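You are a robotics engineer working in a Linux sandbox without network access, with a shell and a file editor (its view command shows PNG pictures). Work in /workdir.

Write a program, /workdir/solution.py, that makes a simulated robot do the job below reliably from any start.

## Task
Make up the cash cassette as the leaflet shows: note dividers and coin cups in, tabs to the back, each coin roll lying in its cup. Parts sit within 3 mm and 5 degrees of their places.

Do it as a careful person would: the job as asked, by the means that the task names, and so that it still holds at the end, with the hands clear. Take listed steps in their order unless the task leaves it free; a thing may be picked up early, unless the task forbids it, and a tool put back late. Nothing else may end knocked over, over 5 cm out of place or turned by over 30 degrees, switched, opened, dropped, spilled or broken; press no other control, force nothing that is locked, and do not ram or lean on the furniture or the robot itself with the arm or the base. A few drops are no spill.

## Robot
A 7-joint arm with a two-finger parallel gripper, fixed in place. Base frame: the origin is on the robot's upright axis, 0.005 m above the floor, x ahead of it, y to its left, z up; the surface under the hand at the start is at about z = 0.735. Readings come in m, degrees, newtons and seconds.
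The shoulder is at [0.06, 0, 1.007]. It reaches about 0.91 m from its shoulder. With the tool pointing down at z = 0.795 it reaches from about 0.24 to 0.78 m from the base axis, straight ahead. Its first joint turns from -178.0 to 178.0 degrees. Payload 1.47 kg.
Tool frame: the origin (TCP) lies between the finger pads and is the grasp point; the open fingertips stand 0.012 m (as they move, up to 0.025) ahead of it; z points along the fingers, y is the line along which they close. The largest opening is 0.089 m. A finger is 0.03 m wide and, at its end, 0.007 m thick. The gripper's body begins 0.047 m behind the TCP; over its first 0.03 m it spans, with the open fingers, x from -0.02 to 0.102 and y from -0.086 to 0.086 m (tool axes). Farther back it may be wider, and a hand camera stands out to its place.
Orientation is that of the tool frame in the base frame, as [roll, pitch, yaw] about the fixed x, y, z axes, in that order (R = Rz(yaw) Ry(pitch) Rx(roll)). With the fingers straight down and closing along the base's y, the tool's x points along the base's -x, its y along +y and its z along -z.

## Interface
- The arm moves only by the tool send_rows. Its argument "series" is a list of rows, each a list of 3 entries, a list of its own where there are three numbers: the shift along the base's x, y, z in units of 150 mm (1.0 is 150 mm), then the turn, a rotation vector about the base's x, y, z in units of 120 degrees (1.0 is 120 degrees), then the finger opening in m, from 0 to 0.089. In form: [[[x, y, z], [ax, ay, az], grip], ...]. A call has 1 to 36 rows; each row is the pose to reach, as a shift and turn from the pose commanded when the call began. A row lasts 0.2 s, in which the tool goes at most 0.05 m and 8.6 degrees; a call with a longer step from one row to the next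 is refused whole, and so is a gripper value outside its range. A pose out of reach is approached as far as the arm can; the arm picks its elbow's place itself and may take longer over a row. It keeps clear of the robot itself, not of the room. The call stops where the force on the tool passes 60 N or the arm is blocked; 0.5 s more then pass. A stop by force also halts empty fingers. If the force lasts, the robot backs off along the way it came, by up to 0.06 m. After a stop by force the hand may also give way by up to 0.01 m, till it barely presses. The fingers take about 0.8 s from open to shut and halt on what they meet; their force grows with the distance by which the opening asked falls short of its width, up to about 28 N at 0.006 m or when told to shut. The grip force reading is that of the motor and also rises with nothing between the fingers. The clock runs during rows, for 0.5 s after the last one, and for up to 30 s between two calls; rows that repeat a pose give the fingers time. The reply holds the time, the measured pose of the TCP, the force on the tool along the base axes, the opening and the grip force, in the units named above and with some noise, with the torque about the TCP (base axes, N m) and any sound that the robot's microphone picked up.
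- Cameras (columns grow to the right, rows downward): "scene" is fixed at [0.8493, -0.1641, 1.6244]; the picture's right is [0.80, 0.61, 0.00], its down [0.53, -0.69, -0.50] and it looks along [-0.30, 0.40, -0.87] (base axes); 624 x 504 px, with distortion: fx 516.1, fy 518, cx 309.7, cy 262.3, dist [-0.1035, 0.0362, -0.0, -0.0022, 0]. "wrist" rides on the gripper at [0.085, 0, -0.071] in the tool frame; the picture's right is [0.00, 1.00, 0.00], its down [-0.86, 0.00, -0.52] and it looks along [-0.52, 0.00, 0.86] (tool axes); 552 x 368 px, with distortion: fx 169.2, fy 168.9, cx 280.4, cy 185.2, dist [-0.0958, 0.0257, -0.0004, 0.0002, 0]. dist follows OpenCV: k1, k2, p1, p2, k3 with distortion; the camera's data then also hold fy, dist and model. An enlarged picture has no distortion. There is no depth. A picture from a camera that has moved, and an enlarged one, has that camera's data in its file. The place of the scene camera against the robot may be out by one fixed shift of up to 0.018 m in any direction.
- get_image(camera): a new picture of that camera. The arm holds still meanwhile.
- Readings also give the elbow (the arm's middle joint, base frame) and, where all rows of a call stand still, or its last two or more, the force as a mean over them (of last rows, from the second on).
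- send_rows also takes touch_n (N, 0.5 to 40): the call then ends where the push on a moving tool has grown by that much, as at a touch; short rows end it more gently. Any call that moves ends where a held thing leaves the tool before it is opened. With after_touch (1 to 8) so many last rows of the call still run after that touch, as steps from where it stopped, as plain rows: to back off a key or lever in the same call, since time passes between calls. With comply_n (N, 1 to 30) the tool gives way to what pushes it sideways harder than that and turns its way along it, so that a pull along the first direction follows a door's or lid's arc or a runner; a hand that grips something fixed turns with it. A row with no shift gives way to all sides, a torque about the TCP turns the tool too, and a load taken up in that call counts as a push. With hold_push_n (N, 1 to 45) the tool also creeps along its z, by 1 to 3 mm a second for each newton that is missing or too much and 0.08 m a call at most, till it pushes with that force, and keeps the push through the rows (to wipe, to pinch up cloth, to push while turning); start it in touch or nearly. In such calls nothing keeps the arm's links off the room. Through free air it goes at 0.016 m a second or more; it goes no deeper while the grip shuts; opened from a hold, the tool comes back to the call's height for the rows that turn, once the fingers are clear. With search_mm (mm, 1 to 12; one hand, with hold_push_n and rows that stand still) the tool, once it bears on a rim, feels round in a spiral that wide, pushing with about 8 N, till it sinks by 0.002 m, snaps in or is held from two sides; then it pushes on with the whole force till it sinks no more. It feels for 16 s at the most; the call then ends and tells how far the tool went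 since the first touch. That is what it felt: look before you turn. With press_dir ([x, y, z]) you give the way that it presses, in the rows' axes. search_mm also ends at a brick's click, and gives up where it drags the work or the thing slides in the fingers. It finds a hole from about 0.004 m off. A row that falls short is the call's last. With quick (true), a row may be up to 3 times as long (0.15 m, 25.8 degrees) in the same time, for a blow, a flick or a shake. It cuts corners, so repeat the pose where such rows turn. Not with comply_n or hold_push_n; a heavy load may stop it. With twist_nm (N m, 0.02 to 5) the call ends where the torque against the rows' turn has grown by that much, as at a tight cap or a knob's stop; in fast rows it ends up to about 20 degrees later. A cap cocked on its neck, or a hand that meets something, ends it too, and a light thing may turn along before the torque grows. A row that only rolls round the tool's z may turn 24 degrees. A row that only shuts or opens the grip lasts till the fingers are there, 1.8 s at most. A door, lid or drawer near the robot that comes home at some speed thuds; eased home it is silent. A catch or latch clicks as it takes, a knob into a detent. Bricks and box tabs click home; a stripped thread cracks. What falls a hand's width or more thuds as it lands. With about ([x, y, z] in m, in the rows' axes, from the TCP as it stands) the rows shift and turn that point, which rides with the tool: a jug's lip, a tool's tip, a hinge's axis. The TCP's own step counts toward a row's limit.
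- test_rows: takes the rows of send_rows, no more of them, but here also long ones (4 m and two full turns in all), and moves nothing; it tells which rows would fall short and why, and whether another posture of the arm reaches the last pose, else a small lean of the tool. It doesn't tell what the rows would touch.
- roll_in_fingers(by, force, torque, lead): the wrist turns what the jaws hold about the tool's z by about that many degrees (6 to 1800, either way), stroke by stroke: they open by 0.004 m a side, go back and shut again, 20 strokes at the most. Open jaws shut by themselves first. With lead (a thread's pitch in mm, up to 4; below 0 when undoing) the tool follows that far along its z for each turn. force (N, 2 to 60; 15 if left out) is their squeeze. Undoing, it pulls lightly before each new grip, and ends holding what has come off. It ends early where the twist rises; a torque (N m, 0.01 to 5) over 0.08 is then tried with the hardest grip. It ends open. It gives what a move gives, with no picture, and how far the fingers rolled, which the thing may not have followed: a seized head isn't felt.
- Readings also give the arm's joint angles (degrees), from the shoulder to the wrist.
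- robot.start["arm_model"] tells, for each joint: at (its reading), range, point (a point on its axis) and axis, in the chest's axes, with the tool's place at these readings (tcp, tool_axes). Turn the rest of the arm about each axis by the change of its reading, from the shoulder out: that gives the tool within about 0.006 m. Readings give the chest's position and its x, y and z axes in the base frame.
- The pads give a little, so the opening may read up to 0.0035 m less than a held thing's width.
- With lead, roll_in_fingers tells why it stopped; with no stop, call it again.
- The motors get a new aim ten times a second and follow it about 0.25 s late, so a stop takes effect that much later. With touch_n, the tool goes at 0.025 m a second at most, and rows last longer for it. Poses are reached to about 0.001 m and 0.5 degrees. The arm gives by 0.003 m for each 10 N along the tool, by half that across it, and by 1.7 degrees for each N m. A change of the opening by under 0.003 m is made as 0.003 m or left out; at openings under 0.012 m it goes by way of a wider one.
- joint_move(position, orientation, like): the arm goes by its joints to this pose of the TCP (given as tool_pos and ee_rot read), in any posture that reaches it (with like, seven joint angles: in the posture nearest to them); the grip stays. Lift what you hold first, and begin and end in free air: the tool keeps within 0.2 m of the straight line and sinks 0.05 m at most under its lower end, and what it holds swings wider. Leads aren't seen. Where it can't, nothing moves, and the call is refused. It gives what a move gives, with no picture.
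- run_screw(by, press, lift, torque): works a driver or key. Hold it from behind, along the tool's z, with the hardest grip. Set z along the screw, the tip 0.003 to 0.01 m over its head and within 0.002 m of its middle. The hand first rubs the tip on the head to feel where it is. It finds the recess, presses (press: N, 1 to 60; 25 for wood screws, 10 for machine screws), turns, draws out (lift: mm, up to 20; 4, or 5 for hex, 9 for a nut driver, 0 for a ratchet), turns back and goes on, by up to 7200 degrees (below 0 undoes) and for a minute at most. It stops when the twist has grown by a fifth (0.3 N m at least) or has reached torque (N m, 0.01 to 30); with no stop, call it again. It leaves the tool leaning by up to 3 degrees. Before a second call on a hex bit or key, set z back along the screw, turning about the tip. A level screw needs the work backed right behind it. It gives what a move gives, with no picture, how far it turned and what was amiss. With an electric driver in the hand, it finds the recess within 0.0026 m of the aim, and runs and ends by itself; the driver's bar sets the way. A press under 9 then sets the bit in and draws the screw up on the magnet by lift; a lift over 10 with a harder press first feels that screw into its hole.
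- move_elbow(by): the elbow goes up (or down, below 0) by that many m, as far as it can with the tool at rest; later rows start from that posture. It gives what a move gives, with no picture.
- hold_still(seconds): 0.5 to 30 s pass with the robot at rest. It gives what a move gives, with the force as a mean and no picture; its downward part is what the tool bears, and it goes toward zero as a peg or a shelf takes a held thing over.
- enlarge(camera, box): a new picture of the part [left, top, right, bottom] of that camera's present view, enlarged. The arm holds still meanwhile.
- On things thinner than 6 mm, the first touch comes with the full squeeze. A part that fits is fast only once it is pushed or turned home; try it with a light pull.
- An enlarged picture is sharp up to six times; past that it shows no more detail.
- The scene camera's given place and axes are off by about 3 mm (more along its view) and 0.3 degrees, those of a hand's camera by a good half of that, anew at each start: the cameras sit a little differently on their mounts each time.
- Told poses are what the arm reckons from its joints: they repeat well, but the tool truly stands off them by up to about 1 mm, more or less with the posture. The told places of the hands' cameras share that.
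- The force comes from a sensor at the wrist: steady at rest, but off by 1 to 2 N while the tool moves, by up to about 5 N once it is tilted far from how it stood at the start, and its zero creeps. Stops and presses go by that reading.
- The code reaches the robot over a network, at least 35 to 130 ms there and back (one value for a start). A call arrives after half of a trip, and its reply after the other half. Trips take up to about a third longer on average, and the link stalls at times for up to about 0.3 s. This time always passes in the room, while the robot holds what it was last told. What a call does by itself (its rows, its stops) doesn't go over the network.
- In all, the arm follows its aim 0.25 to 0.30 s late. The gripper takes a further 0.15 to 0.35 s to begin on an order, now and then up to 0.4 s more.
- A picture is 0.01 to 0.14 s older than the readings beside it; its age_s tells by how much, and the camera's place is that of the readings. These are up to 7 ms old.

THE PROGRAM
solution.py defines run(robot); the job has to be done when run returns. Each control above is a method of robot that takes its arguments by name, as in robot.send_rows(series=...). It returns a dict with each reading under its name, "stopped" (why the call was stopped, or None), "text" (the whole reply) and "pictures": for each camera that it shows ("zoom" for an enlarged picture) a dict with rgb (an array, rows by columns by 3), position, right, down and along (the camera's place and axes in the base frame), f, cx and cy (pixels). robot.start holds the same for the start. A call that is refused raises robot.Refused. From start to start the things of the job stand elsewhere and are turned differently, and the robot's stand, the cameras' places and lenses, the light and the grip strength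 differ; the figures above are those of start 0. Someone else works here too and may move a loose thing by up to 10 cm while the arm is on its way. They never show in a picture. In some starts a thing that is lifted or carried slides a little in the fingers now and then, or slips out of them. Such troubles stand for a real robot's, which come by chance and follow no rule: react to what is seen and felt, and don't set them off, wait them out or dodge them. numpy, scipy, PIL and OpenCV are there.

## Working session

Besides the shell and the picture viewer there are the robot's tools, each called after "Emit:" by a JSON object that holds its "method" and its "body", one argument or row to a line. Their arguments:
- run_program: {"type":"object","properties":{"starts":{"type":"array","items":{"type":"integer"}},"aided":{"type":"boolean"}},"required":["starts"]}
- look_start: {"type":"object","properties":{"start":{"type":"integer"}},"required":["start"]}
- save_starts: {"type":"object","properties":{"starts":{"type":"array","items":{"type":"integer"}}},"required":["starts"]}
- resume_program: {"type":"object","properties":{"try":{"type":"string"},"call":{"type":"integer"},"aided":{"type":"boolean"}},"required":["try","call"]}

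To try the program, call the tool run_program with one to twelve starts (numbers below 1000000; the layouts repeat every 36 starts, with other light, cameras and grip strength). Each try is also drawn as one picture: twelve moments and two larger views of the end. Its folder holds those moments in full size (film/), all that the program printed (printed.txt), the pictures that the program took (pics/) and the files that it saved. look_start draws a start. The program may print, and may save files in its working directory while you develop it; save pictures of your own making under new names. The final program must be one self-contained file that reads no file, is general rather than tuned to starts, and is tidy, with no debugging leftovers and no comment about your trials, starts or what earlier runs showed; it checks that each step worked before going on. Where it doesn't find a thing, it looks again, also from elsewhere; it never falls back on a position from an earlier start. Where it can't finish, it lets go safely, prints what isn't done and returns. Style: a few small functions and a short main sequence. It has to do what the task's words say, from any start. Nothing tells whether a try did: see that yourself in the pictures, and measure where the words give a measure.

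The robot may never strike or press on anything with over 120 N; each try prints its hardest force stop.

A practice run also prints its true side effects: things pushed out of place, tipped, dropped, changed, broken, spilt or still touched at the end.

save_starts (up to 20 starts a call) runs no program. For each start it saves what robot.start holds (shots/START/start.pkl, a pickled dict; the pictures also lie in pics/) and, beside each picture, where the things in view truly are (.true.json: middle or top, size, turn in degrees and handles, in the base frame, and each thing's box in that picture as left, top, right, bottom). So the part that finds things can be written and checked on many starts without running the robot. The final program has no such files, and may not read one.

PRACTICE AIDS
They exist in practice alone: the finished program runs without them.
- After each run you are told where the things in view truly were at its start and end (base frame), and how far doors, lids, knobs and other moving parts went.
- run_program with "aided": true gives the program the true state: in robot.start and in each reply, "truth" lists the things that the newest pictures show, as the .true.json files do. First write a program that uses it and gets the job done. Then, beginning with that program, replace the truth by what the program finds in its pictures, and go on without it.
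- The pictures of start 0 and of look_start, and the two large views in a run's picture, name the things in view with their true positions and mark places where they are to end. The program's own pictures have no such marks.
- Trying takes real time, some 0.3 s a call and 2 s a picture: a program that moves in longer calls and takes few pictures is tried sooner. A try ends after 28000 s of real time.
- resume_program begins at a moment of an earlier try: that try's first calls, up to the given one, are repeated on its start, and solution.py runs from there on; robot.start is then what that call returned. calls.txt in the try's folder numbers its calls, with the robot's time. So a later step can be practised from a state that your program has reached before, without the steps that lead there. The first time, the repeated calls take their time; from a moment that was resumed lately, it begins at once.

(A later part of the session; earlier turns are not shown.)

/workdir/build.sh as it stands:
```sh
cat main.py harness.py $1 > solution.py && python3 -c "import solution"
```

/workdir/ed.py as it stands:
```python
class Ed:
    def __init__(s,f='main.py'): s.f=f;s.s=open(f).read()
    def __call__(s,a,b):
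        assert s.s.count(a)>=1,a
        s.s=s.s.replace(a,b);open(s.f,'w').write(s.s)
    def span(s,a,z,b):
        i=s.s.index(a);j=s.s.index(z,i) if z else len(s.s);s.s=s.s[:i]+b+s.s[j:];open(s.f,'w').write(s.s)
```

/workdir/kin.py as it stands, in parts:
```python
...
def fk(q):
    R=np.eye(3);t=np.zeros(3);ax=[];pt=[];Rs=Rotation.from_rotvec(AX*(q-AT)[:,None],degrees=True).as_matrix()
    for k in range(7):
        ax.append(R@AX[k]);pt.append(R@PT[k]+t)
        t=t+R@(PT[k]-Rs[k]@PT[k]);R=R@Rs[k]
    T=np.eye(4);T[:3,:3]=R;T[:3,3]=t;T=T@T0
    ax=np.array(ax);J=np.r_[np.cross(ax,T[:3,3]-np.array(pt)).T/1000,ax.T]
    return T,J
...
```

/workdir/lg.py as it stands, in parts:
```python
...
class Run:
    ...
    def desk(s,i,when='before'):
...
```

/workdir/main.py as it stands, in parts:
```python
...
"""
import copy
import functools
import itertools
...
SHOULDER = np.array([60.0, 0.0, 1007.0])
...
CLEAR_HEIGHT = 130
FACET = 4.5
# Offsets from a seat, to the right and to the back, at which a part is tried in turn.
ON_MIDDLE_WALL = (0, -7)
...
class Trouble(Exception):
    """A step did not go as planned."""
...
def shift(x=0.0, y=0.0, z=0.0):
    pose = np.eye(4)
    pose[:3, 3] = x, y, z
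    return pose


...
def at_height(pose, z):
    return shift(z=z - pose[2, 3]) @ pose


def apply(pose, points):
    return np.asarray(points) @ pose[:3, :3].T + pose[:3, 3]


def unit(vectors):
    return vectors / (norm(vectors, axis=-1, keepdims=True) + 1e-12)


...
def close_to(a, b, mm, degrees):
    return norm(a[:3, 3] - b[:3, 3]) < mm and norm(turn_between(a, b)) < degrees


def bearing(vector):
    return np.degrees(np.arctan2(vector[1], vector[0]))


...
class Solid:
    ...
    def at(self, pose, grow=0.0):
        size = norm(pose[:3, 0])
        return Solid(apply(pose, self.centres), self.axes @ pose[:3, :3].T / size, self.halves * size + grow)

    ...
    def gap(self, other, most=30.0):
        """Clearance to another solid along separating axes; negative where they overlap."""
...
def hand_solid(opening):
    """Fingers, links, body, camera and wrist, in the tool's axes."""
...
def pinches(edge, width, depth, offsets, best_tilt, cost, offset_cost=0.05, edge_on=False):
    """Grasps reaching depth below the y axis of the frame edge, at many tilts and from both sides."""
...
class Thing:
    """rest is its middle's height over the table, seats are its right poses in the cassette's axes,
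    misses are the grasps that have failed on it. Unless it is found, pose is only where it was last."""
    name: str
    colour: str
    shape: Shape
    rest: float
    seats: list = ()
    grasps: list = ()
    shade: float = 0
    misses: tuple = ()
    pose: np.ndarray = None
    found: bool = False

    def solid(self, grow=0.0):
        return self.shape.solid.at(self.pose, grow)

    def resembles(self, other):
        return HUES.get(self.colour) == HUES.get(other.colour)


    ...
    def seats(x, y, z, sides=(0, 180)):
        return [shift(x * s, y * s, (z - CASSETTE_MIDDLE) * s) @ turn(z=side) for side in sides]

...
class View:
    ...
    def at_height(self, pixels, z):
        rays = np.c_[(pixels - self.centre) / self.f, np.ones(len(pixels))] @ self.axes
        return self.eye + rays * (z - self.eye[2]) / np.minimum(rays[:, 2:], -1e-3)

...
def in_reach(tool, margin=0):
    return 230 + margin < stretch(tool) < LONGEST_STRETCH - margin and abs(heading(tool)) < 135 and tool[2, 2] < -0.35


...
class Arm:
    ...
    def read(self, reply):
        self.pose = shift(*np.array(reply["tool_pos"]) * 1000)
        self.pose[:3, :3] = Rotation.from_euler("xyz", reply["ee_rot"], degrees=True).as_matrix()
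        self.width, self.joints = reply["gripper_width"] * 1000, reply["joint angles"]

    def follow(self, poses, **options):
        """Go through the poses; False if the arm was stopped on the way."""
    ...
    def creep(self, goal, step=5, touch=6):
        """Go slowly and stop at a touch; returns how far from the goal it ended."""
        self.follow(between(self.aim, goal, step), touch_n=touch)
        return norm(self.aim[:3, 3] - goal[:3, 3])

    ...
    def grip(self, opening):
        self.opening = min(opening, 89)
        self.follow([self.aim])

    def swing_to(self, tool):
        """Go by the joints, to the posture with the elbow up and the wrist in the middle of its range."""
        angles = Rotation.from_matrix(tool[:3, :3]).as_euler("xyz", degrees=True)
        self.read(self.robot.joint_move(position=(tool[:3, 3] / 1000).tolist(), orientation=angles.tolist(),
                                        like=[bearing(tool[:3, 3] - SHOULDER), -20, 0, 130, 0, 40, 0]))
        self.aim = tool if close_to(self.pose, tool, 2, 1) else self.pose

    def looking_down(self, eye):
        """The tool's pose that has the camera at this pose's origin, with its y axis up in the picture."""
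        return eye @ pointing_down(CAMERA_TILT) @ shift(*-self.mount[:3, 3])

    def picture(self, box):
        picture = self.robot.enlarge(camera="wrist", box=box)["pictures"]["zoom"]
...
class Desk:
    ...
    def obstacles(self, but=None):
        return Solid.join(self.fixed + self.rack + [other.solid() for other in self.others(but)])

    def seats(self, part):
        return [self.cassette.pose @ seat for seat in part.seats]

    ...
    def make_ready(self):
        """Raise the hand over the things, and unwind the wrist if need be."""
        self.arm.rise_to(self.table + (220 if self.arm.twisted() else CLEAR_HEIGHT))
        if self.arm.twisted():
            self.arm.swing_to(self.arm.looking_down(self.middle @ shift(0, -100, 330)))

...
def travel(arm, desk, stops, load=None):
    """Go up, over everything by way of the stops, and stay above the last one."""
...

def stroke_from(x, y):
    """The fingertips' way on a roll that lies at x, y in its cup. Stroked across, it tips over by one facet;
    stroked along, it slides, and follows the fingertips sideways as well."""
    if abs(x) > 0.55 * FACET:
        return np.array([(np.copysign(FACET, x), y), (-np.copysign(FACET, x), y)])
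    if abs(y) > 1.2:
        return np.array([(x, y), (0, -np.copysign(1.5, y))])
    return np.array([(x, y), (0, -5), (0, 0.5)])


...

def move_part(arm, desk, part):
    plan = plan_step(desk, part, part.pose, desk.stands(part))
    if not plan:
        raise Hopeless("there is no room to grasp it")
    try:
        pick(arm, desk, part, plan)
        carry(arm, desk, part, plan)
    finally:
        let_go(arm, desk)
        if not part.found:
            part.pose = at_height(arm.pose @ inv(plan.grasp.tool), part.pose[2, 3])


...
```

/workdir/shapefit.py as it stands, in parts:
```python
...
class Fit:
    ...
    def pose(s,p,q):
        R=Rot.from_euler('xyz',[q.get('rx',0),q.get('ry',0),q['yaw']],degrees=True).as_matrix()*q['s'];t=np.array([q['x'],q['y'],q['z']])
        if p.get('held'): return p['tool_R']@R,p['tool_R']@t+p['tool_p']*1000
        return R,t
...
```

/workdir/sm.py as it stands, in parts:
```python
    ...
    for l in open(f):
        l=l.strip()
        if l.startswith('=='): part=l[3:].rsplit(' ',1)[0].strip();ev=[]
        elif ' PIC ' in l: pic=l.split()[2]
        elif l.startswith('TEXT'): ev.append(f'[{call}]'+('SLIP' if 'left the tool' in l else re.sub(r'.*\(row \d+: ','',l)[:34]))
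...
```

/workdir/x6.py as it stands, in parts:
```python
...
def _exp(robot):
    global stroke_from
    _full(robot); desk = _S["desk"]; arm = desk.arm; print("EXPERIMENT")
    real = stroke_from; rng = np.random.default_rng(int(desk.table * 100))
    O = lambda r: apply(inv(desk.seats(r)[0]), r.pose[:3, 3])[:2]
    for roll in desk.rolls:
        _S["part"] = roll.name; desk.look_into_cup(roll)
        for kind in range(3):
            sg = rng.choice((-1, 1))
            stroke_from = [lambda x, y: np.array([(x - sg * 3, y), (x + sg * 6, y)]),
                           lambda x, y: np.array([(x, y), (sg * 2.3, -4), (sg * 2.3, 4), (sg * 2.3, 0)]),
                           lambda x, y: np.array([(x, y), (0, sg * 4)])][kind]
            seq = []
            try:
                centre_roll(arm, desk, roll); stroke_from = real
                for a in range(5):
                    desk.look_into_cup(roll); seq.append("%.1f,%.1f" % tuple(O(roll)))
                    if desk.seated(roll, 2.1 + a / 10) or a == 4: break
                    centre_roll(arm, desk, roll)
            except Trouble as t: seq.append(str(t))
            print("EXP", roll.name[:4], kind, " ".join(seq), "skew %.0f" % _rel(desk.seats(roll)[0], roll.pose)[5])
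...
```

```bash
cd /workdir; python3 sm.py 025 200 | grep -v "MOVED" | cut -c1-220; for d in runs/025_*; do echo "## $d"; grep "^EXP " $d/printed.txt | sed 's/EXP //; s/ skew -\?[012]$//' | awk 'NF>4' | tr '\n' '|' ; echo; done
```

```text
##### 025_start120
  The cassette is made up.
  END cpu 89 clock 1627.3 [0. 0.3]t[-0.9 0.4] T508 [-4.2 1.1]t[-4.9 1.3] T516 [0.3 1.3]t[-0.5 1.3] T524 [-1.2 4.3]t[-1.4 4. ] T533 [0.7 -0.7]t[0. 0.] T541 [0.2 3.1]t[-0.5 3.6] T549 [0.2 0.6]t[0.4 0.9] [0.5 1. ]t[0.4 0.9]
##### 025_start125
  1 euro cup | T116; p34 hover 0.20/0.22 [ 0.4 -0. 0. -0. 0. -0.1]; p34 hover 0.40/0.28 [-2.7 -1.4 0. -0. -0. -0.3]; MET
  50 cent cup | IT FOUND NO WAY THERE; NOT
  20 cent cup | p55 hover 0.89/0.96 [ 3.3 -0.1 0. 0. 0. -0.1]
  10 cent roll | p107 hover 0.45/0.61 [-0.8 0. -0. -0. 0. 1.6]; [-0.5 -0.9]t[-0.7 -0.8]
  The cassette is made up.
  END cpu 89 clock 1778.9 [1. 0.1]t[0.7 0.7] T532 [4.5 0.1]t[4.2 0.3] T540 [0.3 0.4]t[-0.8 0.7] T548 [2.3 4.1]t[1.9 3.7] T557 [1.5 2.1]t[1.2 2.9] T565 [1.3 1.6]t[1.3 1.5] T573 [1.2 1.9]t[1.3 1.5] T581 [1.2 0.9]t[1.3 1.5]
##### 025_start71
  10 cent cup | p55 lost track 1 cent roll 0.48/0.90
  The cassette is made up.
  END cpu 95 clock 2059.9 [1.3 -0.4]t[0.8 -0.6] T491 [-3.3 -0.6]t[-4.2 -0.5] T499 [3.8 -0.4]t[3.6 -0.2] T507 [-3.3 -0.1]t[-2.8 -0.4] T515 [3.8 -0.1]t[4.2 0.5] T523 [-3.3 -0.6]t[-4.2 -0.6] T531 [2.5 -0.9]t[2.2 -0.4] T540 
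##### 025_start72
  The cassette is made up.
  END cpu 89 clock 1681.4 [0.2 -0.3]t[0.7 -0.7] T493 [4.8 0.4]t[5. 0.7] T501 [-0. 0.9]t[0. 1.4] T509 [-1.5 2.2]t[-1.4 2.8] T518 [-0.3 -0.8]t[-0.7 -0.7] T526 [1. -3.6]t[0.7 -3.5] T534 [1. 0.2]t[0.7 0.7] [0. -1.2]t[-0. -1.
##### 025_start73
  5 cent cup | [#219]SLIP; STOP
  20 cent roll | [#371]SLIP; STOP; [-1.2 -1. ]t[-2.3 -2. ]
  1 cent roll | p123 hover 0.69/0.82 [-0.1 5.1 -0. -0. 0. 0.1]; [#491]SLIP; STOP; [1.3 0.4]
  The cassette is made up.
  END cpu 100 clock 1877.1 [0.5 -1. ]t[-0.1 -1.4] T542 [-4.3 -1. ]t[-5.1 -1.8] T550 [0. -0.5]t[-0.8 -0.7] T558 [2.2 0.2]t[1.4 -0.1] T567 [0.5 0.5]t[-0. 0.] T575 [0.7 -3.3]t[0.5 -3.6] T583 [0.7 0.7]t[0.7 0.7] [0.7 -0. ]t[
##### 025_start74
  The cassette is made up.
  END cpu 90 clock 1736.4 [-0.3 0.1]t[-0.8 -0.5] T501 [4.5 0.4]t[4.4 0.6] T509 [0.5 0.9]t[0.3 1.4] T517 [1.7 1.4]t[1.1 1.9] T526 [0.3 -1.1]t[-0.8 -0.5] T534 [0.3 4.1]t[-0.6 4.4] T542 [0.5 -0.6]t[-0. 0.] [1.3 -0.4]t[0.5 -
##### 025_start75
  note divider 1 | p10 hover 0.58/0.96 [ 0. 0. -0. -0. 0.1 -0.1]
  note divider 2 | [#52]SLIP; STOP; p20(153,-52,22 n0.95)>F4/15 c18; T76; SHORT 4.6; p26(27,-35,25 n1.00)>S30/60 c9; p27 hover 0.51/0.95 [-0. -0. -0.2 -0. -0. -0. ]; p32(24,-35,57 n0.01)>U45/45 c1
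  20 cent roll | [#484]SLIP; STOP; p127 unsure note cassette 0.64/1.00; [-1.8 -0.9]t[-0.7 -0.7]
  10 cent roll | p132 unsure note cassette 0.62/1.00; [-0.3 -1.9]t[0. -1.4]
  2 cent roll | p143 unsure note cassette 0.64/1.00; [-5. -0.8]t[-5.7 -0.2]; T581; [0.5 -0.5]t[-0. -0.]
  The cassette is made up.
  END cpu 126 clock 2085.9 [-0. -1.6]t[-1.4 -1.5] T630 [-0.5 -1.1]t[-1.4 -0.1] T638 [-3. 2.4]t[-3.7 3.4] T647 [4.2 2.6]t[4.1 3. ] T655 [-1. 2.4]t[-2.2 3.5] T663 [-3.3 2.1]t[-4.3 2.7] T671 [4.2 2.1]t[4.9 2.3] T679 [2.3 -2
##### 025_start76
  50 cent cup | p68 unsure note it 0.64/0.88
  10 cent cup | p86 unsure note it 0.62/0.92
  2 cent cup | [#390]SLIP; STOP
  2 euro roll | p123 unsure note cassette 0.60/1.00; [-0.7 -0.7]t[-1.5 -1.3]
  1 euro roll | p130 unsure note cassette 0.61/1.00; [-0.2 -0.2]t[-0. -0.]
  50 cent roll | p135 unsure note cassette 0.64/1.00; [0.7 -0.7]t[-0.1 -1.4]
  The cassette is made up.
  END cpu 210 clock 2308.7 [-1.5 -1. ]t[-1.5 -1.3] T676 [4. -0.7]t[4.2 -0.3] T684 [-0.3 0.5]t[-0.7 0.8] T692 [-2. 0.8]t[-2.8 0.2] T701 [0.3 0.3]t[-0.7 0.8] T710 [0.5 -3.5]t[0.4 -3.6] T718 [0.8 2. ]t[-0.5 2.2] [-0.3 -0.2]
## runs/025_start120
2 eu 0 -4.2,1.1 0.3,1.3|2 eu 1 -1.2,4.3 0.7,-0.7|2 eu 2 0.2,3.1 0.2,0.6|1 eu 0 -4.0,0.7 0.5,1.0|1 eu 1 2.0,2.7 0.7,-0.5|1 eu 2 0.2,2.5 0.3,-0.5|50 c 0 -4.3,-0.4 0.5,-0.1|20 c 0 -3.8,-0.2 1.7,0.3|20 c 1 2.2,2.3 0.3,-1.4|20 c 2 0.5,3.3 0.5,-0.4|10 c 0 -5.2,-0.6 -1.3,-0.4|5 ce 0 4.8,-0.5 0.5,0.3|5 ce 1 -1.0,3.3 -0.8,3.0 -0.8,2.8 -0.7,1.5|2 ce 0 -3.3,-1.2 1.0,-0.7|2 ce 1 2.0,2.8 1.2,0.3|2 ce 2 0.5,-3.0 0.7,1.3|1 ce 0 -5.2,-0.7 -0.8,-1.0|1 ce 2 -0.0,-3.5 0.8,0.3|
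## runs/025_start125
2 eu 0 4.5,0.1 0.3,0.4|2 eu 1 2.3,4.1 1.5,2.1 1.3,1.6|2 eu 2 1.2,1.9 1.2,0.9|1 eu 0 -4.0,0.3 1.2,0.6|1 eu 1 2.0,4.1 0.7,1.6|1 eu 2 0.7,2.8 0.7,1.8|50 c 0 5.2,-0.0 0.5,-0.0|20 c 0 4.8,-1.2 -0.3,-1.2|10 c 0 2.7,-0.9 -0.0,-0.6|10 c 1 2.5,-0.9 -2.3,-0.4 -2.0,-0.6|5 ce 0 5.2,-1.3 0.3,-1.3|2 ce 0 2.8,-0.6 -1.0,-0.3|2 ce 1 -1.0,3.2 -1.2,2.7 -1.3,2.9 -1.0,2.7 -1.0,2.4|2 ce 2 -1.0,2.2 -1.2,2.2 -1.0,1.9|1 ce 0 -4.5,-1.3 1.0,-1.1|1 ce 2 0.7,2.2 0.8,2.2 1.0,2.2 0.8,1.9|
## runs/025_start71
2 eu 0 -3.3,-0.6 3.8,-0.4 -3.3,-0.1 3.8,-0.1 -3.3,-0.6|2 eu 1 2.5,-0.9 1.3,-1.4|2 eu 2 0.0,4.6 0.2,-1.9|1 eu 0 -3.8,-0.4 4.2,0.1 -3.7,0.8 4.3,0.8 -0.5,0.6|1 eu 2 -0.0,-4.2 -0.2,1.1|50 c 0 -4.8,-0.2 -1.0,-0.2|50 c 1 2.0,-1.2 0.5,0.3|20 c 0 -4.7,0.2 -0.5,-0.1|20 c 1 -2.7,-0.3 5.0,-0.6 -3.8,-1.1 4.8,-1.6 -3.5,-2.3|20 c 2 -0.0,-4.1 0.5,1.7|10 c 0 -5.2,-1.3 -2.0,-2.1 -0.2,0.7|10 c 1 2.2,-0.8 1.0,-0.3|10 c 2 0.0,3.2 0.0,-1.8|5 ce 0 -4.5,-0.6 5.0,-1.1 -4.0,-1.9 4.8,-1.6 -4.0,-2.4|5 ce 1 2.7,-0.4 -3.8,-0.9 4.7,-1.1 -4.3,-2.1 4.0,-2.1|5 ce 2 0.5,3.6 -0.0,-1.1|2 ce 0 3.8,0.1 -1.7,-0.4|2 ce 1 -2.5,-0.1 5.3,-0.4 -3.0,-1.4 5.2,-2.1 -4.0,-2.6|2 ce 2 0.2,3.1 -0.3,-1.4|1 ce 0 -6.2,0.4 3.5,0.1 -5.2,0.4 3.0,-0.1 -5.0,-0.6|1 ce 1 -2.2,-0.6 0.3,-0.4|1 ce 2 -0.5,3.4 -0.2,-1.9|
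## runs/025_start72
2 eu 0 4.8,0.4 -0.0,0.9|2 eu 1 -1.5,2.2 -0.3,-0.8|2 eu 2 1.0,-3.6 1.0,0.2|1 eu 0 4.3,-0.7 -0.0,-0.4|1 eu 1 -2.8,1.3 3.7,1.8 -2.3,2.1 -0.8,-1.7|1 eu 2 -0.0,-4.2 0.2,0.6|50 c 0 -4.3,0.3 2.0,0.6|50 c 1 2.2,1.3 1.3,0.3|20 c 0 -4.3,-1.1 0.8,-0.8|20 c 1 2.5,2.9 -4.0,2.9 2.0,3.2 0.8,-0.1|20 c 2 1.2,2.2 0.7,0.4|10 c 0 5.5,-0.6 0.5,-0.3|10 c 1 -1.0,4.2 -0.7,1.4|5 ce 0 -4.3,-0.9 -0.0,-0.9|5 ce 1 2.0,1.4 1.5,-0.1|5 ce 2 1.3,2.9 0.5,1.1|2 ce 0 -2.0,-1.1 -0.3,0.6|2 ce 1 2.8,0.4 -1.5,0.4|2 ce 2 0.0,4.4 -0.3,-1.4|1 ce 0 5.5,-0.1 1.0,-0.1|1 ce 1 2.5,0.6 -1.7,0.9|1 ce 2 -0.2,3.9 -0.0,0.4|
## runs/025_start73
2 eu 0 -4.3,-1.0 0.0,-0.5|2 eu 1 2.2,0.2 0.5,0.5|2 eu 2 0.7,-3.3 0.7,0.7|1 eu 0 4.5,-0.3 1.0,0.5|1 eu 2 0.2,-3.3 0.5,1.5|50 c 0 -4.8,-0.5 -0.0,-0.5|50 c 2 2.2,1.7 1.2,-0.3|20 c 0 -5.0,-0.3 3.0,-0.0 -4.8,0.2 2.5,0.5 -3.2,2.0|20 c 2 0.5,-3.8 1.7,2.0 0.5,-1.3|10 c 0 -2.5,-1.7 3.0,-1.4 -1.8,-0.4|10 c 2 1.3,4.6 -0.0,-1.2|5 ce 0 3.2,0.1 -4.5,0.4 3.0,0.1 -4.3,0.6 4.5,0.9|5 ce 1 -2.2,0.4 0.5,0.6|5 ce 2 0.0,-3.6 0.2,1.1|2 ce 2 -0.7,-4.4 0.2,0.6|1 ce 0 5.5,1.1 -2.5,1.4 2.0,0.9|1 ce 1 -2.5,-0.1 3.0,0.4 -5.0,0.4 2.0,1.1|1 ce 2 2.0,3.1 1.0,-0.4|
## runs/025_start74
2 eu 0 4.5,0.4 0.5,0.9|2 eu 1 1.7,1.4 0.3,-1.1|2 eu 2 0.3,4.1 0.5,-0.6|1 eu 0 -4.2,-1.2 1.7,-0.7|1 eu 1 2.8,-0.2 -4.0,-1.2 3.7,0.3 -3.2,0.8 3.7,0.8|1 eu 2 1.0,3.1 0.8,-1.4|50 c 0 -4.5,0.0 0.7,0.3|20 c 0 -3.7,-0.9 3.2,-0.2 -3.2,-0.4 3.3,-0.4 -2.5,-0.9|20 c 2 -0.0,3.3 0.0,-0.7|10 c 0 5.5,-1.2 0.5,-1.0|10 c 2 1.8,3.3 -0.3,-1.0|5 ce 0 -4.3,0.8 1.7,0.8|5 ce 1 -2.0,1.5 -1.2,0.3|5 ce 2 -0.3,3.5 -0.5,0.0|2 ce 0 -5.0,-0.2 1.0,0.0|2 ce 2 -0.7,3.5 -0.5,-1.2|1 ce 0 -4.5,-0.7 0.5,-0.5|1 ce 1 -2.5,0.5 2.3,0.8 1.3,-0.2|1 ce 2 1.8,3.8 0.0,-1.5|
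## runs/025_start75
2 eu 1 -3.0,2.4 4.2,2.6 -1.0,2.4 -3.3,2.1 4.2,2.1|2 eu 2 2.3,-2.1 2.0,-1.1 2.0,-0.9|1 eu 0 -5.0,1.6 0.8,2.1 0.5,0.4|1 eu 1 1.3,3.6 0.8,0.4|1 eu 2 0.3,-2.9 0.0,0.1|50 c 0 5.0,-0.3 -0.0,-0.3|20 c 0 -4.8,-0.7 1.5,-0.9|20 c 1 2.0,1.1 0.8,0.3|20 c 2 0.0,-2.7 0.0,1.1|10 c 0 -5.7,-1.4 -0.5,-1.6|10 c 1 2.5,2.4 -3.0,2.6 2.5,2.4 -3.0,2.9 2.5,3.1|10 c 2 4.3,3.1 -6.0,2.9 -2.2,3.4 -1.0,0.4|5 ce 0 -5.0,-0.0 0.2,-0.0|5 ce 1 -1.5,3.0 -1.2,2.0 -0.7,0.5|5 ce 2 -0.2,2.2 -0.0,2.5 -0.2,2.0|2 ce 0 -4.7,-1.0 1.0,-0.5|2 ce 1 2.2,2.2 1.0,-0.0|2 ce 2 0.0,-2.8 0.7,0.5|1 ce 0 -4.8,-0.3 0.3,0.5|1 ce 2 -0.0,3.2 -0.2,-0.0|
## runs/025_start76
2 eu 0 4.0,-0.7 -0.3,0.5|2 eu 1 -2.0,0.8 0.3,0.3|2 eu 2 0.5,-3.5 0.8,2.0|1 eu 0 3.7,1.1 -0.5,1.6|1 eu 1 2.8,0.1 -2.5,-0.2 3.8,-0.2 -2.5,1.1 4.7,1.8|1 eu 2 0.5,3.3 1.3,-1.7|50 c 0 4.5,-0.2 0.2,0.0|50 c 1 3.0,0.5 -2.8,0.5 3.0,0.5 -3.3,1.0 1.5,1.0|20 c 0 -3.0,0.2 3.0,1.0 -2.5,0.7 3.5,1.5 -2.3,1.7|20 c 1 2.5,2.5 -3.5,3.0 2.8,3.0 -3.3,3.7 3.3,3.5|20 c 2 1.7,-1.5 1.8,1.0|10 c 0 5.5,-0.5 0.8,0.5|10 c 1 2.8,0.5 -2.0,1.8 0.0,-0.7|10 c 2 -0.0,-3.0 0.7,1.0|5 ce 0 3.7,-0.3 -1.5,-0.0|5 ce 1 -1.5,1.5 -1.0,0.5|5 ce 2 0.2,3.7 0.0,-0.0|2 ce 0 -4.0,-1.5 1.5,-1.0|2 ce 1 2.5,0.2 -1.3,0.2|2 ce 2 0.0,4.2 -0.0,-0.8|1 ce 0 6.2,-0.0 1.5,-0.8|1 ce 2 -0.0,3.0 -0.2,-0.8|
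```

```bash
cd /workdir && cat > /tmp/e.py <<'E'
from ed import Ed
rep=Ed('main.py')
rep.span('def stroke_from(x, y):','def move_part(arm, desk, part):','''def stroke_from(offset, effort):
    """The fingertips' way on a roll that lies at this offset in its cup. They go past the middle, as the arm gives.
    After a short stroke across, the roll would rock back, so that one is made with a rub along it."""
    if not effort and (abs(offset) < (2.5, 1.2)).all():
        return np.array([offset, (0, -5), (0, 0.5)])
    return np.clip([offset, -1.5 * (1 + effort) * unit(offset)], (-5, -25), (5, 25))


def centre_roll(arm, desk, roll):
    """Stroke a roll to the middle of its cup, farther and more firmly each time that it has not followed.
    The fingertips straddle a thick roll; deep in the cup, on a thin one, there is room only for shut fingers."""
    seat, radius, others = desk.seats(roll)[0], roll.shape.half[0], desk.obstacles(but=roll)
    offset = apply(inv(seat), roll.pose[:3, 3])[:2]
    effort = sum(norm(offset - earlier) < 1 for earlier in roll.strokes)
    stroke, opening = stroke_from(offset, effort), 12.5 if radius > 11 * desk.scale else 0
    touches = sorted(pinches(seat @ shift(*stroke[0], radius), opening, 0, (0,), 0, 0), key=lambda touch: touch.cost)
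    tool = min((touch.tool for touch in touches),
               key=lambda tool: (not in_reach(tool, margin=5), hand_solid(opening).at(tool).gap(others) < -3))
    desk.make_ready()
    arm.grip(opening)
    travel(arm, desk, [tool])
    arm.creep(shift(z=12) @ tool)
    if not 0.5 < arm.creep(shift(z=-7) @ tool, step=1, touch=3) < 14:
        raise Trouble("the fingertips do not find its top")
    way = [shift(*seat[:2, :2] @ step, -4 - min(effort, 6)) @ arm.aim for step in stroke - stroke[0]]
    arm.follow(arm.way(way + [at_height(way[-1], arm.aim[2, 3] + 8)], 2))
    roll.strokes += (offset,)


''')
rep('''FACET = 4.5
''','')
rep('''    """rest is its middle's height over the table, seats are its right poses in the cassette's axes,
    misses are the grasps that have failed on it. Unless it is found, pose is only where it was last."""''','''    """rest is its middle's height over the table, seats are its right poses in the cassette's axes, misses are
    the grasps that have failed on it, strokes the offsets from which it has been stroked towards its seat.
    Unless it is found, pose is only where it was last."""''')
rep('''    misses: tuple = ()
''','''    misses: tuple = ()
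    strokes: tuple = ()
''')
rep=Ed('x6.py')
rep.span('            stroke_from = [','            seq = []','''            roll.strokes = ()
            stroke_from = [lambda o, e: np.array([(o[0] - sg * 1, o[1]), (o[0] + sg * 5, o[1])]),
                           lambda o, e: np.array([o, (sg * 2.6, -4), (sg * 2.6, 4), (sg * 2.6, -1)]),
                           lambda o, e: np.array([o, (sg * 2, -sg * 4)])][kind]
''')
rep('stroke_from = real','stroke_from = real; roll.strokes = ()')
rep('range(5)','range(7)'); rep('a == 4','a == 6')
E
PYTHONPATH=. python3 /tmp/e.py; sh build.sh x6.py; grep -v "err \[" runs/025_start125/printed.txt | grep -B9 -A7 "found no way" | cut -c1-230
```

```text
  #165 PIC 46 pose-aim [0.5 0.8 0.4 0.  0.3 0. ]
      held 0.85/0.94 [ 0.   0.2 -1.   0.8 -0.  -0. ]
      held 0.85/0.94 [ 0.   0.2 -1.   0.8 -0.  -0. ]
      note cassette 0.82/1.00 [ 0.  -0.2  0.1 -0.   0.   0. ]  
  #166 send_rows n=2  t=297.0 p=[530.3 331.6 824.3] F=[0.2, 0.1, -0.4] M=[-0.05, 0.02, -0.02] g=3.2 q=[  0  32  49 124  72 -22 -84] 
  #167 send_rows n=12 T t=300.1 p=[530.6 332.  796.8] F=[0.2, 0.2, -0.1] M=[-0.08, 0.04, -0.02] g=3.2 q=[ -3  40  52 125  62 -27 -78] 
  #168 send_rows n=1  t=301.8 p=[530.7 331.4 796.4] F=[0.4, 0.0, 0.6] M=[-0.06, 0.07, 0.0] g=12.1 q=[ -3  39  51 125  62 -27 -78] 
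  EXAMINE 50 cent cup [-78.9 -37.8  22.4   0.    0.    0. ]
  #169 send_rows n=8  t=304.1 p=[530.4 331.6 964.6] F=[0.2, 0.1, 0.1] M=[-0.04, 0.03, -0.02] g=12.1 q=[ -16   34   73  101  122  -40 -140] 
50 cent cup: it found no way there; nothing moved
  EXAMINE 50 cent cup [-78.9 -37.8  22.4   0.    0.    0. ]
  #171 joint_move n=0  t=307.2 p=[498.7 228.4 969.3] F=[0.3, 0.2, 0.4] M=[-0.06, 0.06, -0.02] g=12.1 q=[ 44 -12 -17 141  12  21 -26] 
  #172 send_rows n=6  t=309.1 p=[382.2 359.7 879.5] F=[0.5, -0.1, 0.4] M=[-0.03, 0.07, 0.01] g=88.7 q=[ 26  -2  18 147 -40   4  46] 
  #173 PIC 47 pose-aim [0.8 0.6 0.4 0.1 0.1 0.1]
  #174 send_rows n=6  t=311.1 p=[492.1 216.7 879.9] F=[0.3, -0.1, 0.4] M=[-0.04, 0.06, 0.0] g=88.7 q=[ 44  -1 -13 147  42   5 -47] 
  #175 PIC 48 pose-aim [0.7 0.3 0.8 0.1 0.1 0. ]
      track cassette 0.70/1.00 [ 0.1  0.4 -0.   0.  -0.  -0.1] 
```

```bash
cd /workdir && sed -n '/^def spot_cassette/,/^def unscaled/p' main.py; grep -l "no way there" runs/*/printed.txt; grep -h " joint_move " runs/02[0-5]*/printed.txt | wc -l; grep -v "err \[" runs/025_start125/printed.txt | grep -A12 "PLAN 50 cent cup" | cut -c1-190 | sed 's/F=.*g=/g=/'
```

```text
def spot_cassette(view):
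    """The cassette's rough pose, with its scale in it, or None."""
    view.light.balance(view)
    tries = [(None, 0.85)]
    for scale in (0.93, 1.0, 1.07):
        shape = cassette_shape(scale)
        found = upright_guesses(shape, view, view.likeness("black"), TABLE_GUESS + CASSETTE_MIDDLE, 1)
        for (guess, _), change in itertools.product(found, shape.lookalikes):
            pose, support = fit(shape, guess @ change, [view], (30, 30, 0, 0, 0, 20, 0.05),
                                searches=(ABOUT_Z, [0, 1, 6], ABOUT_Z))
            tries.append((pose @ np.diag([scale] * 3 + [1]), support))
    return max(tries, key=lambda pair: pair[1])[0]


def seek_cassette(arm):
    """Look down where the scene camera is aimed, then to either side of that."""
    scene = camera_pose(arm.robot.start["pictures"]["scene"])
    middle = bearing(scene[:3, 3] + scene[:3, 2] * (TABLE_GUESS - scene[2, 3]) / scene[2, 2])
    for aside in (0, 25, -25, 55, -55):
        arm.swing_to(arm.looking_down(turn(z=middle + aside - 90) @ shift(0, 480, TABLE_GUESS + 420)))
        pose = spot_cassette(arm.picture(WIDE))
        if pose is not None:
            return pose
    raise Trouble("the cassette is not in sight")


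def unscaled(pose):
runs/025_start125/printed.txt
606
  PLAN 50 cent cup at [371.6  24.5  16.3] up [0.0, -0.01, 1.0] to [-78.9 -37.8  22.4] up [0 0 1] tilt [38. 38.] tcp [22.3 -7.1 28.6] z [0.0, 0.62, -0.79] w 3.1 open 15.1 drop 0.5 cost 0.7
  #156 send_rows n=7  t=277.6 p=[872.9  33.3 874.8] g=14.8 q=[  3  62 -11  49  45  46 -63] 
  #157 send_rows n=13 T t=280.8 p=[872.8  33.6 811.5] g=14.8 q=[  2  68  -8  49  47  41 -66] 
  #158 PIC 45 pose-aim [ 0.5  0.  -0.2  0.1  0.3  0. ]
      hover 0.88/0.93 [ 0.3  0.2 -0.  -0.  -0.  -0.1]
      hover 0.87/0.93 [ 0.3  0.2 -0.  -0.  -0.  -0.1]
  #159 send_rows n=8 T t=283.2 p=[872.9  33.2 789.2] g=14.8 q=[  2  70  -7  48  47  40 -68] 
  #160 send_rows n=1  t=284.4 p=[872.9  33.  789.4] g=3.2 q=[  2  70  -7  48  47  40 -68] 
  #161 send_rows n=4  t=285.8 p=[873.2  33.9 811.6] g=3.2 q=[  2  68  -8  49  46  41 -66] 
  #162 send_rows n=8  t=288.1 p=[872.7  34.  889.2] g=3.2 q=[  2  61  -9  49  43  47 -62] 
  #163 send_rows n=18  t=292.5 p=[530.5 331.7 889.3] g=3.2 q=[ 39  13   3 130  54  -1 -54] 
  #164 send_rows n=13 T t=295.7 p=[531.1 332.9 824.3] g=3.2 q=[ -1  33  49 124  71 -22 -83] 
  #165 PIC 46 pose-aim [0.5 0.8 0.4 0.  0.3 0. ]
```

```bash
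cd /workdir && cat > /tmp/e.py <<'E'
from ed import Ed
rep=Ed('main.py')
rep.span('    def swing_to(self, tool):','    def looking_down','''    def swing_to(self, tool):
        """Go by the joints to this pose, or a little above it, with the elbow up and the wrist in mid-range."""
        angles = Rotation.from_matrix(tool[:3, :3]).as_euler("xyz", degrees=True).tolist()
        like = [bearing(tool[:3, 3] - SHOULDER), -20, 0, 130, 0, 40, 0]
        for goal in (tool, shift(z=15) @ tool, shift(z=40) @ tool):
            with contextlib.suppress(self.robot.Refused):
                self.read(self.robot.joint_move(position=(goal[:3, 3] / 1000).tolist(), orientation=angles, like=like))
                self.aim = goal if close_to(self.pose, goal, 2, 1) else self.pose
                return
        raise Trouble("the arm finds no way to its working posture")

''')
rep('import copy\n','import contextlib\nimport copy\n')
rep=Ed('sm.py')
rep("        l=l.strip()\n","        l=l.strip()\n        if l=='EXPERIMENT': break\n")
E
PYTHONPATH=. python3 /tmp/e.py; sh build.sh x6.py
```

```text
(no output)
```

Emit:
{"method": "run_program", "body": {
  "starts": [125,71,73,75,76,77,78],
  "aided": true
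}}

```text
start 125: the program ran to its end; ended at 1698 s after 897 calls; force stops 0; side effects: none; picture: runs/026_start125/film.png
truly, at the start (base frame, m): cash cassette middle [0.601, 0.319, 0.775], turned -49.0 degrees; two euro coin cup middle [0.44, 0.545, 0.771], turned -45.0 degrees; two euro coin roll middle [0.435, 0.224, 0.76], turned -53.0 degrees; one euro coin cup middle [0.672, 0.022, 0.771], turned -54.0 degrees; one euro coin roll middle [0.54, 0.075, 0.758], turned -45.0 degrees; fifty cent coin cup middle [0.865, 0.058, 0.771], turned -53.0 degrees; fifty cent coin roll middle [0.329, 0.342, 0.759], turned -54.0 degrees; twenty cent coin cup middle [0.272, 0.511, 0.771], turned -24.0 degrees; twenty cent coin roll middle [0.499, 0.105, 0.758], turned -45.0 degrees; ten cent coin cup middle [0.385, 0.614, 0.771], turned -39.0 degrees; ten cent coin roll middle [0.603, 0.049, 0.757], turned -64.0 degrees; five cent coin cup middle [0.331, 0.437, 0.771], turned -53.0 degrees; five cent coin roll middle [0.377, 0.245, 0.757], turned -38.0 degrees; two cent coin cup middle [0.809, 0.147, 0.771], turned -53.0 degrees; two cent coin roll middle [0.465, 0.159, 0.756], turned -81.0 degrees; one cent coin cup middle [0.702, -0.088, 0.771], turned -38.0 degrees
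truly, at the end (base frame, m): cash cassette middle [0.601, 0.319, 0.775], turned -49.0 degrees; two euro coin cup middle [0.452, 0.435, 0.777], turned -49.0 degrees; two euro coin roll middle [0.453, 0.436, 0.77], turned -49.0 degrees; one euro coin cup middle [0.486, 0.395, 0.777], turned -49.0 degrees; one euro coin roll middle [0.485, 0.397, 0.769], turned -49.0 degrees; fifty cent coin cup middle [0.521, 0.355, 0.777], turned -49.0 degrees; fifty cent coin roll middle [0.521, 0.356, 0.769], turned -49.0 degrees; twenty cent coin cup middle [0.556, 0.316, 0.777], turned -49.0 degrees; twenty cent coin roll middle [0.557, 0.316, 0.768], turned -49.0 degrees; ten cent coin cup middle [0.591, 0.275, 0.777], turned -49.0 degrees; ten cent coin roll middle [0.591, 0.275, 0.767], turned -49.0 degrees; five cent coin cup middle [0.625, 0.235, 0.777], turned -49.0 degrees; five cent coin roll middle [0.625, 0.235, 0.768], turned -49.0 degrees; two cent coin cup middle [0.66, 0.195, 0.777], turned -49.0 degrees; two cent coin roll middle [0.662, 0.196, 0.766], turned -49.0 degrees; one cent coin cup middle [0.696, 0.155, 0.777], turned -49.0 degrees

start 71: the program ran to its end; ended at 1762 s after 932 calls; force stops 0; side effects: none; picture: runs/026_start71/film.png
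truly, at the start (base frame, m): cash cassette middle [0.591, 0.313, 0.777], turned -52.0 degrees; two euro coin cup middle [0.427, 0.525, 0.772], turned -44.0 degrees; two euro coin roll middle [0.431, 0.201, 0.761], turned -57.0 degrees; one euro coin cup middle [0.615, -0.028, 0.772], turned -49.0 degrees; one euro coin roll middle [0.544, 0.067, 0.76], turned -59.0 degrees; fifty cent coin cup middle [0.865, 0.064, 0.772], turned -48.0 degrees; fifty cent coin roll middle [0.317, 0.342, 0.761], turned -54.0 degrees; twenty cent coin cup middle [0.258, 0.49, 0.772], turned -39.0 degrees; twenty cent coin roll middle [0.477, 0.103, 0.76], turned -64.0 degrees; ten cent coin cup middle [0.36, 0.585, 0.772], turned -37.0 degrees; ten cent coin roll middle [0.584, 0.034, 0.758], turned -53.0 degrees; five cent coin cup middle [0.326, 0.439, 0.772], turned -58.0 degrees; five cent coin roll middle [0.355, 0.243, 0.759], turned -47.0 degrees; two cent coin cup middle [0.804, 0.135, 0.772], turned -39.0 degrees; two cent coin roll middle [0.452, 0.145, 0.758], turned -51.0 degrees; one cent coin cup middle [0.692, -0.082, 0.772], turned -43.0 degrees
truly, at the end (base frame, m): cash cassette middle [0.591, 0.313, 0.777], turned -52.0 degrees; two euro coin cup middle [0.451, 0.435, 0.779], turned -52.0 degrees; two euro coin roll middle [0.452, 0.436, 0.772], turned -53.0 degrees; one euro coin cup middle [0.484, 0.393, 0.779], turned -52.0 degrees; one euro coin roll middle [0.483, 0.393, 0.77], turned -53.0 degrees; fifty cent coin cup middle [0.515, 0.353, 0.779], turned -52.0 degrees; fifty cent coin roll middle [0.517, 0.355, 0.771], turned -52.0 degrees; twenty cent coin cup middle [0.547, 0.311, 0.779], turned -52.0 degrees; twenty cent coin roll middle [0.546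, 0.31, 0.77], turned -53.0 degrees; ten cent coin cup middle [0.578, 0.271, 0.779], turned -52.0 degrees; ten cent coin roll middle [0.579, 0.272, 0.769], turned -52.0 degrees; five cent coin cup middle [0.61, 0.23, 0.779], turned -52.0 degrees; five cent coin roll middle [0.61, 0.229, 0.769], turned -52.0 degrees; two cent coin cup middle [0.642, 0.189, 0.779], turned -52.0 degrees; two cent coin roll middle [0.641, 0.188, 0.768], turned -52.0 degrees; one cent coin cup middle [0.673, 0.148, 0.779], turned -52.0 degrees

start 73: the program ran to its end; ended at 1829 s after 950 calls; force stops 0; side effects: none; picture: runs/026_start73/film.png
truly, at the start (base frame, m): cash cassette middle [0.591, 0.381, 0.771], turned -41.0 degrees; two euro coin cup middle [0.404, 0.581, 0.767], turned -42.0 degrees; two euro coin roll middle [0.4, 0.24, 0.756], turned -36.0 degrees; one euro coin cup middle [0.703, 0.113, 0.767], turned -45.0 degrees; one euro coin roll middle [0.546, 0.123, 0.754], turned -24.0 degrees; fifty cent coin cup middle [0.851, 0.159, 0.767], turned -43.0 degrees; fifty cent coin roll middle [0.312, 0.363, 0.755], turned -42.0 degrees; twenty cent coin cup middle [0.194, 0.513, 0.767], turned -47.0 degrees; twenty cent coin roll middle [0.52, 0.208, 0.754], turned -40.0 degrees; ten cent coin cup middle [0.293, 0.629, 0.767], turned -55.0 degrees; ten cent coin roll middle [0.615, 0.119, 0.753], turned -48.0 degrees; five cent coin cup middle [0.299, 0.485, 0.767], turned -56.0 degrees; five cent coin roll middle [0.368, 0.304, 0.753], turned -46.0 degrees; two cent coin cup middle [0.816, 0.225, 0.767], turned -37.0 degrees; two cent coin roll middle [0.469, 0.228, 0.752], turned -49.0 degrees; one cent coin cup middle [0.718,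 0.019, 0.767], turned -52.0 degrees
truly, at the end (base frame, m): cash cassette middle [0.591, 0.381, 0.771], turned -41.0 degrees; two euro coin cup middle [0.427, 0.477, 0.773], turned -41.0 degrees; two euro coin roll middle [0.428, 0.478, 0.766], turned -41.0 degrees; one euro coin cup middle [0.467, 0.442, 0.773], turned -41.0 degrees; one euro coin roll middle [0.466, 0.441, 0.765], turned 139.0 degrees; fifty cent coin cup middle [0.507, 0.407, 0.773], turned -41.0 degrees; fifty cent coin roll middle [0.508, 0.406, 0.765], turned -41.0 degrees; twenty cent coin cup middle [0.547, 0.372, 0.773], turned -41.0 degrees; twenty cent coin roll middle [0.547, 0.371, 0.764], turned -41.0 degrees; ten cent coin cup middle [0.587, 0.337, 0.773], turned -41.0 degrees; ten cent coin roll middle [0.586, 0.336, 0.763], turned -41.0 degrees; five cent coin cup middle [0.627, 0.302, 0.773], turned -41.0 degrees; five cent coin roll middle [0.627, 0.301, 0.764], turned -41.0 degrees; two cent coin cup middle [0.668, 0.267, 0.773], turned -41.0 degrees; two cent coin roll middle [0.669, 0.267, 0.763], turned -41.0 degrees; one cent coin cup middle [0.708, 0.231, 0.773], turned -41.0 degrees

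start 75: the program ran to its end; ended at 2090 s after 1133 calls; force stops 0; side effects: none; picture: runs/026_start75/film.png
truly, at the start (base frame, m): cash cassette middle [0.575, 0.336, 0.775], turned -47.0 degrees; two euro coin cup middle [0.436, 0.584, 0.771], turned -42.0 degrees; two euro coin roll middle [0.413, 0.237, 0.759], turned -44.0 degrees; one euro coin cup middle [0.64, 0.02, 0.771], turned -53.0 degrees; one euro coin roll middle [0.538, 0.079, 0.758], turned -47.0 degrees; fifty cent coin cup middle [0.864, 0.107, 0.771], turned -60.0 degrees; fifty cent coin roll middle [0.298, 0.352, 0.758], turned -62.0 degrees; twenty cent coin cup middle [0.199, 0.509, 0.771], turned -55.0 degrees; twenty cent coin roll middle [0.497, 0.147, 0.757], turned -65.0 degrees; ten cent coin cup middle [0.367, 0.646, 0.771], turned -60.0 degrees; ten cent coin roll middle [0.579, 0.061, 0.756], turned -43.0 degrees; five cent coin cup middle [0.302, 0.484, 0.771], turned -30.0 degrees; five cent coin roll middle [0.368, 0.267, 0.757], turned -36.0 degrees; two cent coin cup middle [0.777, 0.151, 0.771], turned -44.0 degrees; two cent coin roll middle [0.436, 0.193, 0.755], turned -55.0 degrees; one cent coin cup middle [0.753, -0.001, 0.771], turned -55.0 degrees
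truly, at the end (base frame, m): cash cassette middle [0.576, 0.336, 0.775], turned -47.0 degrees; two euro coin cup middle [0.419, 0.449, 0.777], turned -47.0 degrees; two euro coin roll middle [0.42, 0.449, 0.77], turned -46.0 degrees; one euro coin cup middle [0.457, 0.41, 0.777], turned -47.0 degrees; one euro coin roll middle [0.457, 0.41, 0.768], turned -47.0 degrees; fifty cent coin cup middle [0.493, 0.37, 0.777], turned -47.0 degrees; fifty cent coin roll middle [0.493, 0.37, 0.769], turned 133.0 degrees; twenty cent coin cup middle [0.53, 0.331, 0.777], turned -47.0 degrees; twenty cent coin roll middle [0.531, 0.332, 0.768], turned -47.0 degrees; ten cent coin cup middle [0.568, 0.291, 0.777], turned -47.0 degrees; ten cent coin roll middle [0.567, 0.292, 0.767], turned -47.0 degrees; five cent coin cup middle [0.604, 0.252, 0.777], turned -47.0 degrees; five cent coin roll middle [0.607, 0.253, 0.767], turned -47.0 degrees; two cent coin cup middle [0.641, 0.213, 0.777], turned -47.0 degrees; two cent coin roll middle [0.641, 0.213, 0.766], turned -47.0 degrees; one cent coin cup middle [0.678, 0.174, 0.777], turned -47.0 degrees

start 76: the program ran to its end; ended at 2093 s after 1076 calls; force stops 0; side effects: none; picture: runs/026_start76/film.png
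truly, at the start (base frame, m): cash cassette middle [0.602, 0.313, 0.759], turned -41.0 degrees; two euro coin cup middle [0.477, 0.556, 0.756], turned -42.0 degrees; two euro coin roll middle [0.434, 0.215, 0.745], turned -50.0 degrees; one euro coin cup middle [0.624, -0.034, 0.756], turned -59.0 degrees; one euro coin roll middle [0.538, 0.059, 0.744], turned -41.0 degrees; fifty cent coin cup middle [0.892, 0.198, 0.756], turned -79.0 degrees; fifty cent coin roll middle [0.314, 0.325, 0.745], turned -53.0 degrees; twenty cent coin cup middle [0.226, 0.488, 0.756], turned -60.0 degrees; twenty cent coin roll middle [0.503, 0.094, 0.744], turned -50.0 degrees; ten cent coin cup middle [0.339, 0.576, 0.756], turned -29.0 degrees; ten cent coin roll middle [0.572, 0.023, 0.742], turned -57.0 degrees; five cent coin cup middle [0.325, 0.43, 0.756], turned -37.0 degrees; five cent coin roll middle [0.396, 0.259, 0.743], turned -57.0 degrees; two cent coin cup middle [0.812, 0.09, 0.756], turned -62.0 degrees; two cent coin roll middle [0.447, 0.165, 0.742], turned -59.0 degrees; one cent coin cup middle [0.737, -0.036, 0.756], turned -56.0 degrees
truly, at the end (base frame, m): cash cassette middle [0.602, 0.312, 0.759], turned -40.0 degrees; two euro coin cup middle [0.452, 0.397, 0.761], turned -40.0 degrees; two euro coin roll middle [0.453, 0.398, 0.755], turned -40.0 degrees; one euro coin cup middle [0.489, 0.366, 0.761], turned -40.0 degrees; one euro coin roll middle [0.488, 0.364, 0.754], turned -40.0 degrees; fifty cent coin cup middle [0.526, 0.334, 0.761], turned -40.0 degrees; fifty cent coin roll middle [0.526, 0.337, 0.754], turned -40.0 degrees; twenty cent coin cup middle [0.562, 0.303, 0.761], turned -40.0 degrees; twenty cent coin roll middle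 [0.564, 0.304, 0.753], turned -40.0 degrees; ten cent coin cup middle [0.599, 0.272, 0.761], turned -40.0 degrees; ten cent coin roll middle [0.599, 0.272, 0.752], turned -41.0 degrees; five cent coin cup middle [0.636, 0.24, 0.761], turned -40.0 degrees; five cent coin roll middle [0.638, 0.24, 0.753], turned -40.0 degrees; two cent coin cup middle [0.673, 0.21, 0.761], turned -40.0 degrees; two cent coin roll middle [0.674, 0.21, 0.751], turned -41.0 degrees; one cent coin cup middle [0.71, 0.178, 0.761], turned -40.0 degrees

start 77: the program ran to its end; ended at 5630 s after 2724 calls; force stops 0; side effects: none; picture: runs/026_start77/film.png
truly, at the start (base frame, m): cash cassette middle [0.612, 0.371, 0.764], turned -48.0 degrees; two euro coin cup middle [0.453, 0.574, 0.76], turned -37.0 degrees; two euro coin roll middle [0.409, 0.208, 0.75], turned -53.0 degrees; one euro coin cup middle [0.707, 0.071, 0.76], turned -34.0 degrees; one euro coin roll middle [0.613, 0.144, 0.749], turned -63.0 degrees; fifty cent coin cup middle [0.853, 0.111, 0.76], turned -56.0 degrees; fifty cent coin roll middle [0.353, 0.38, 0.749], turned -41.0 degrees; twenty cent coin cup middle [0.233, 0.49, 0.76], turned -71.0 degrees; twenty cent coin roll middle [0.549, 0.168, 0.748], turned -49.0 degrees; ten cent coin cup middle [0.352, 0.607, 0.76], turned -59.0 degrees; ten cent coin roll middle [0.591, 0.023, 0.747], turned -16.0 degrees; five cent coin cup middle [0.33, 0.44, 0.76], turned -55.0 degrees; five cent coin roll middle [0.468, 0.273, 0.748], turned -59.0 degrees; two cent coin cup middle [0.797, 0.184, 0.76], turned -23.0 degrees; two cent coin roll middle [0.533, 0.238, 0.747], turned -50.0 degrees; one cent coin cup middle [0.761,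 -0.004, 0.76], turned -45.0 degrees
truly, at the end (base frame, m): cash cassette middle [0.612, 0.371, 0.764], turned -48.0 degrees; two euro coin cup middle [0.477, 0.471, 0.766], turned -48.0 degrees; two euro coin roll middle [0.476, 0.47, 0.759], turned -48.0 degrees; one euro coin cup middle [0.509, 0.436, 0.766], turned -48.0 degrees; one euro coin roll middle [0.618, 0.131, 0.749], turned -70.0 degrees; fifty cent coin cup middle [0.541, 0.401, 0.766], turned -48.0 degrees; fifty cent coin roll middle [0.542, 0.404, 0.759], turned -48.0 degrees; twenty cent coin cup middle [0.573, 0.366, 0.766], turned -48.0 degrees; twenty cent coin roll middle [0.573, 0.366, 0.758], turned -48.0 degrees; ten cent coin cup middle [0.604, 0.331, 0.766], turned -48.0 degrees; ten cent coin roll middle [0.603, 0.331, 0.757], turned -48.0 degrees; five cent coin cup middle [0.636, 0.296, 0.766], turned -48.0 degrees; five cent coin roll middle [0.636, 0.295, 0.757], turned -48.0 degrees; two cent coin cup middle [0.667, 0.261, 0.766], turned -48.0 degrees; two cent coin roll middle [0.533, 0.237, 0.747], turned -48.0 degrees; one cent coin cup middle [0.699, 0.226, 0.766], turned -48.0 degrees

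start 78: the program ran to its end; ended at 1811 s after 924 calls; force stops 0; side effects: none; picture: runs/026_start78/film.png
truly, at the start (base frame, m): cash cassette middle [0.589, 0.358, 0.771], turned -42.0 degrees; two euro coin cup middle [0.412, 0.546, 0.767], turned -46.0 degrees; two euro coin roll middle [0.407, 0.223, 0.757], turned -52.0 degrees; one euro coin cup middle [0.694, 0.05, 0.767], turned -47.0 degrees; one euro coin roll middle [0.524, 0.061, 0.756], turned -37.0 degrees; fifty cent coin cup middle [0.845, 0.064, 0.767], turned -44.0 degrees; fifty cent coin roll middle [0.298, 0.333, 0.756], turned -58.0 degrees; twenty cent coin cup middle [0.277, 0.551, 0.767], turned -56.0 degrees; twenty cent coin roll middle [0.515, 0.139, 0.755], turned -66.0 degrees; ten cent coin cup middle [0.491, 0.684, 0.767], turned -56.0 degrees; ten cent coin roll middle [0.584, 0.045, 0.754], turned -33.0 degrees; five cent coin cup middle [0.269, 0.41, 0.767], turned -60.0 degrees; five cent coin roll middle [0.383, 0.274, 0.755], turned -59.0 degrees; two cent coin cup middle [0.796, 0.162, 0.767], turned -46.0 degrees; two cent coin roll middle [0.476, 0.18, 0.754], turned -35.0 degrees; one cent coin cup middle [0.741, -0.001, 0.767], turned -57.0 degrees
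truly, at the end (base frame, m): cash cassette middle [0.589, 0.358, 0.771], turned -42.0 degrees; two euro coin cup middle [0.445, 0.444, 0.773], turned -42.0 degrees; two euro coin roll middle [0.443, 0.443, 0.766], turned -42.0 degrees; one euro coin cup middle [0.479, 0.413, 0.773], turned -42.0 degrees; one euro coin roll middle [0.48, 0.414, 0.765], turned 138.0 degrees; fifty cent coin cup middle [0.515, 0.382, 0.773], turned -42.0 degrees; fifty cent coin roll middle [0.516, 0.384, 0.765], turned -42.0 degrees; twenty cent coin cup middle [0.549, 0.35, 0.773], turned -42.0 degrees; twenty cent coin roll middle [0.55, 0.351, 0.765], turned -43.0 degrees; ten cent coin cup middle [0.584, 0.318, 0.773], turned -42.0 degrees; ten cent coin roll middle [0.586, 0.319, 0.763], turned 138.0 degrees; five cent coin cup middle [0.619, 0.286, 0.773], turned -42.0 degrees; five cent coin roll middle [0.618, 0.285, 0.764], turned -42.0 degrees; two cent coin cup middle [0.654, 0.255, 0.773], turned -42.0 degrees; two cent coin roll middle [0.653, 0.254, 0.763], turned -42.0 degrees; one cent coin cup middle [0.689, 0.223, 0.773], turned -42.0 degrees
```

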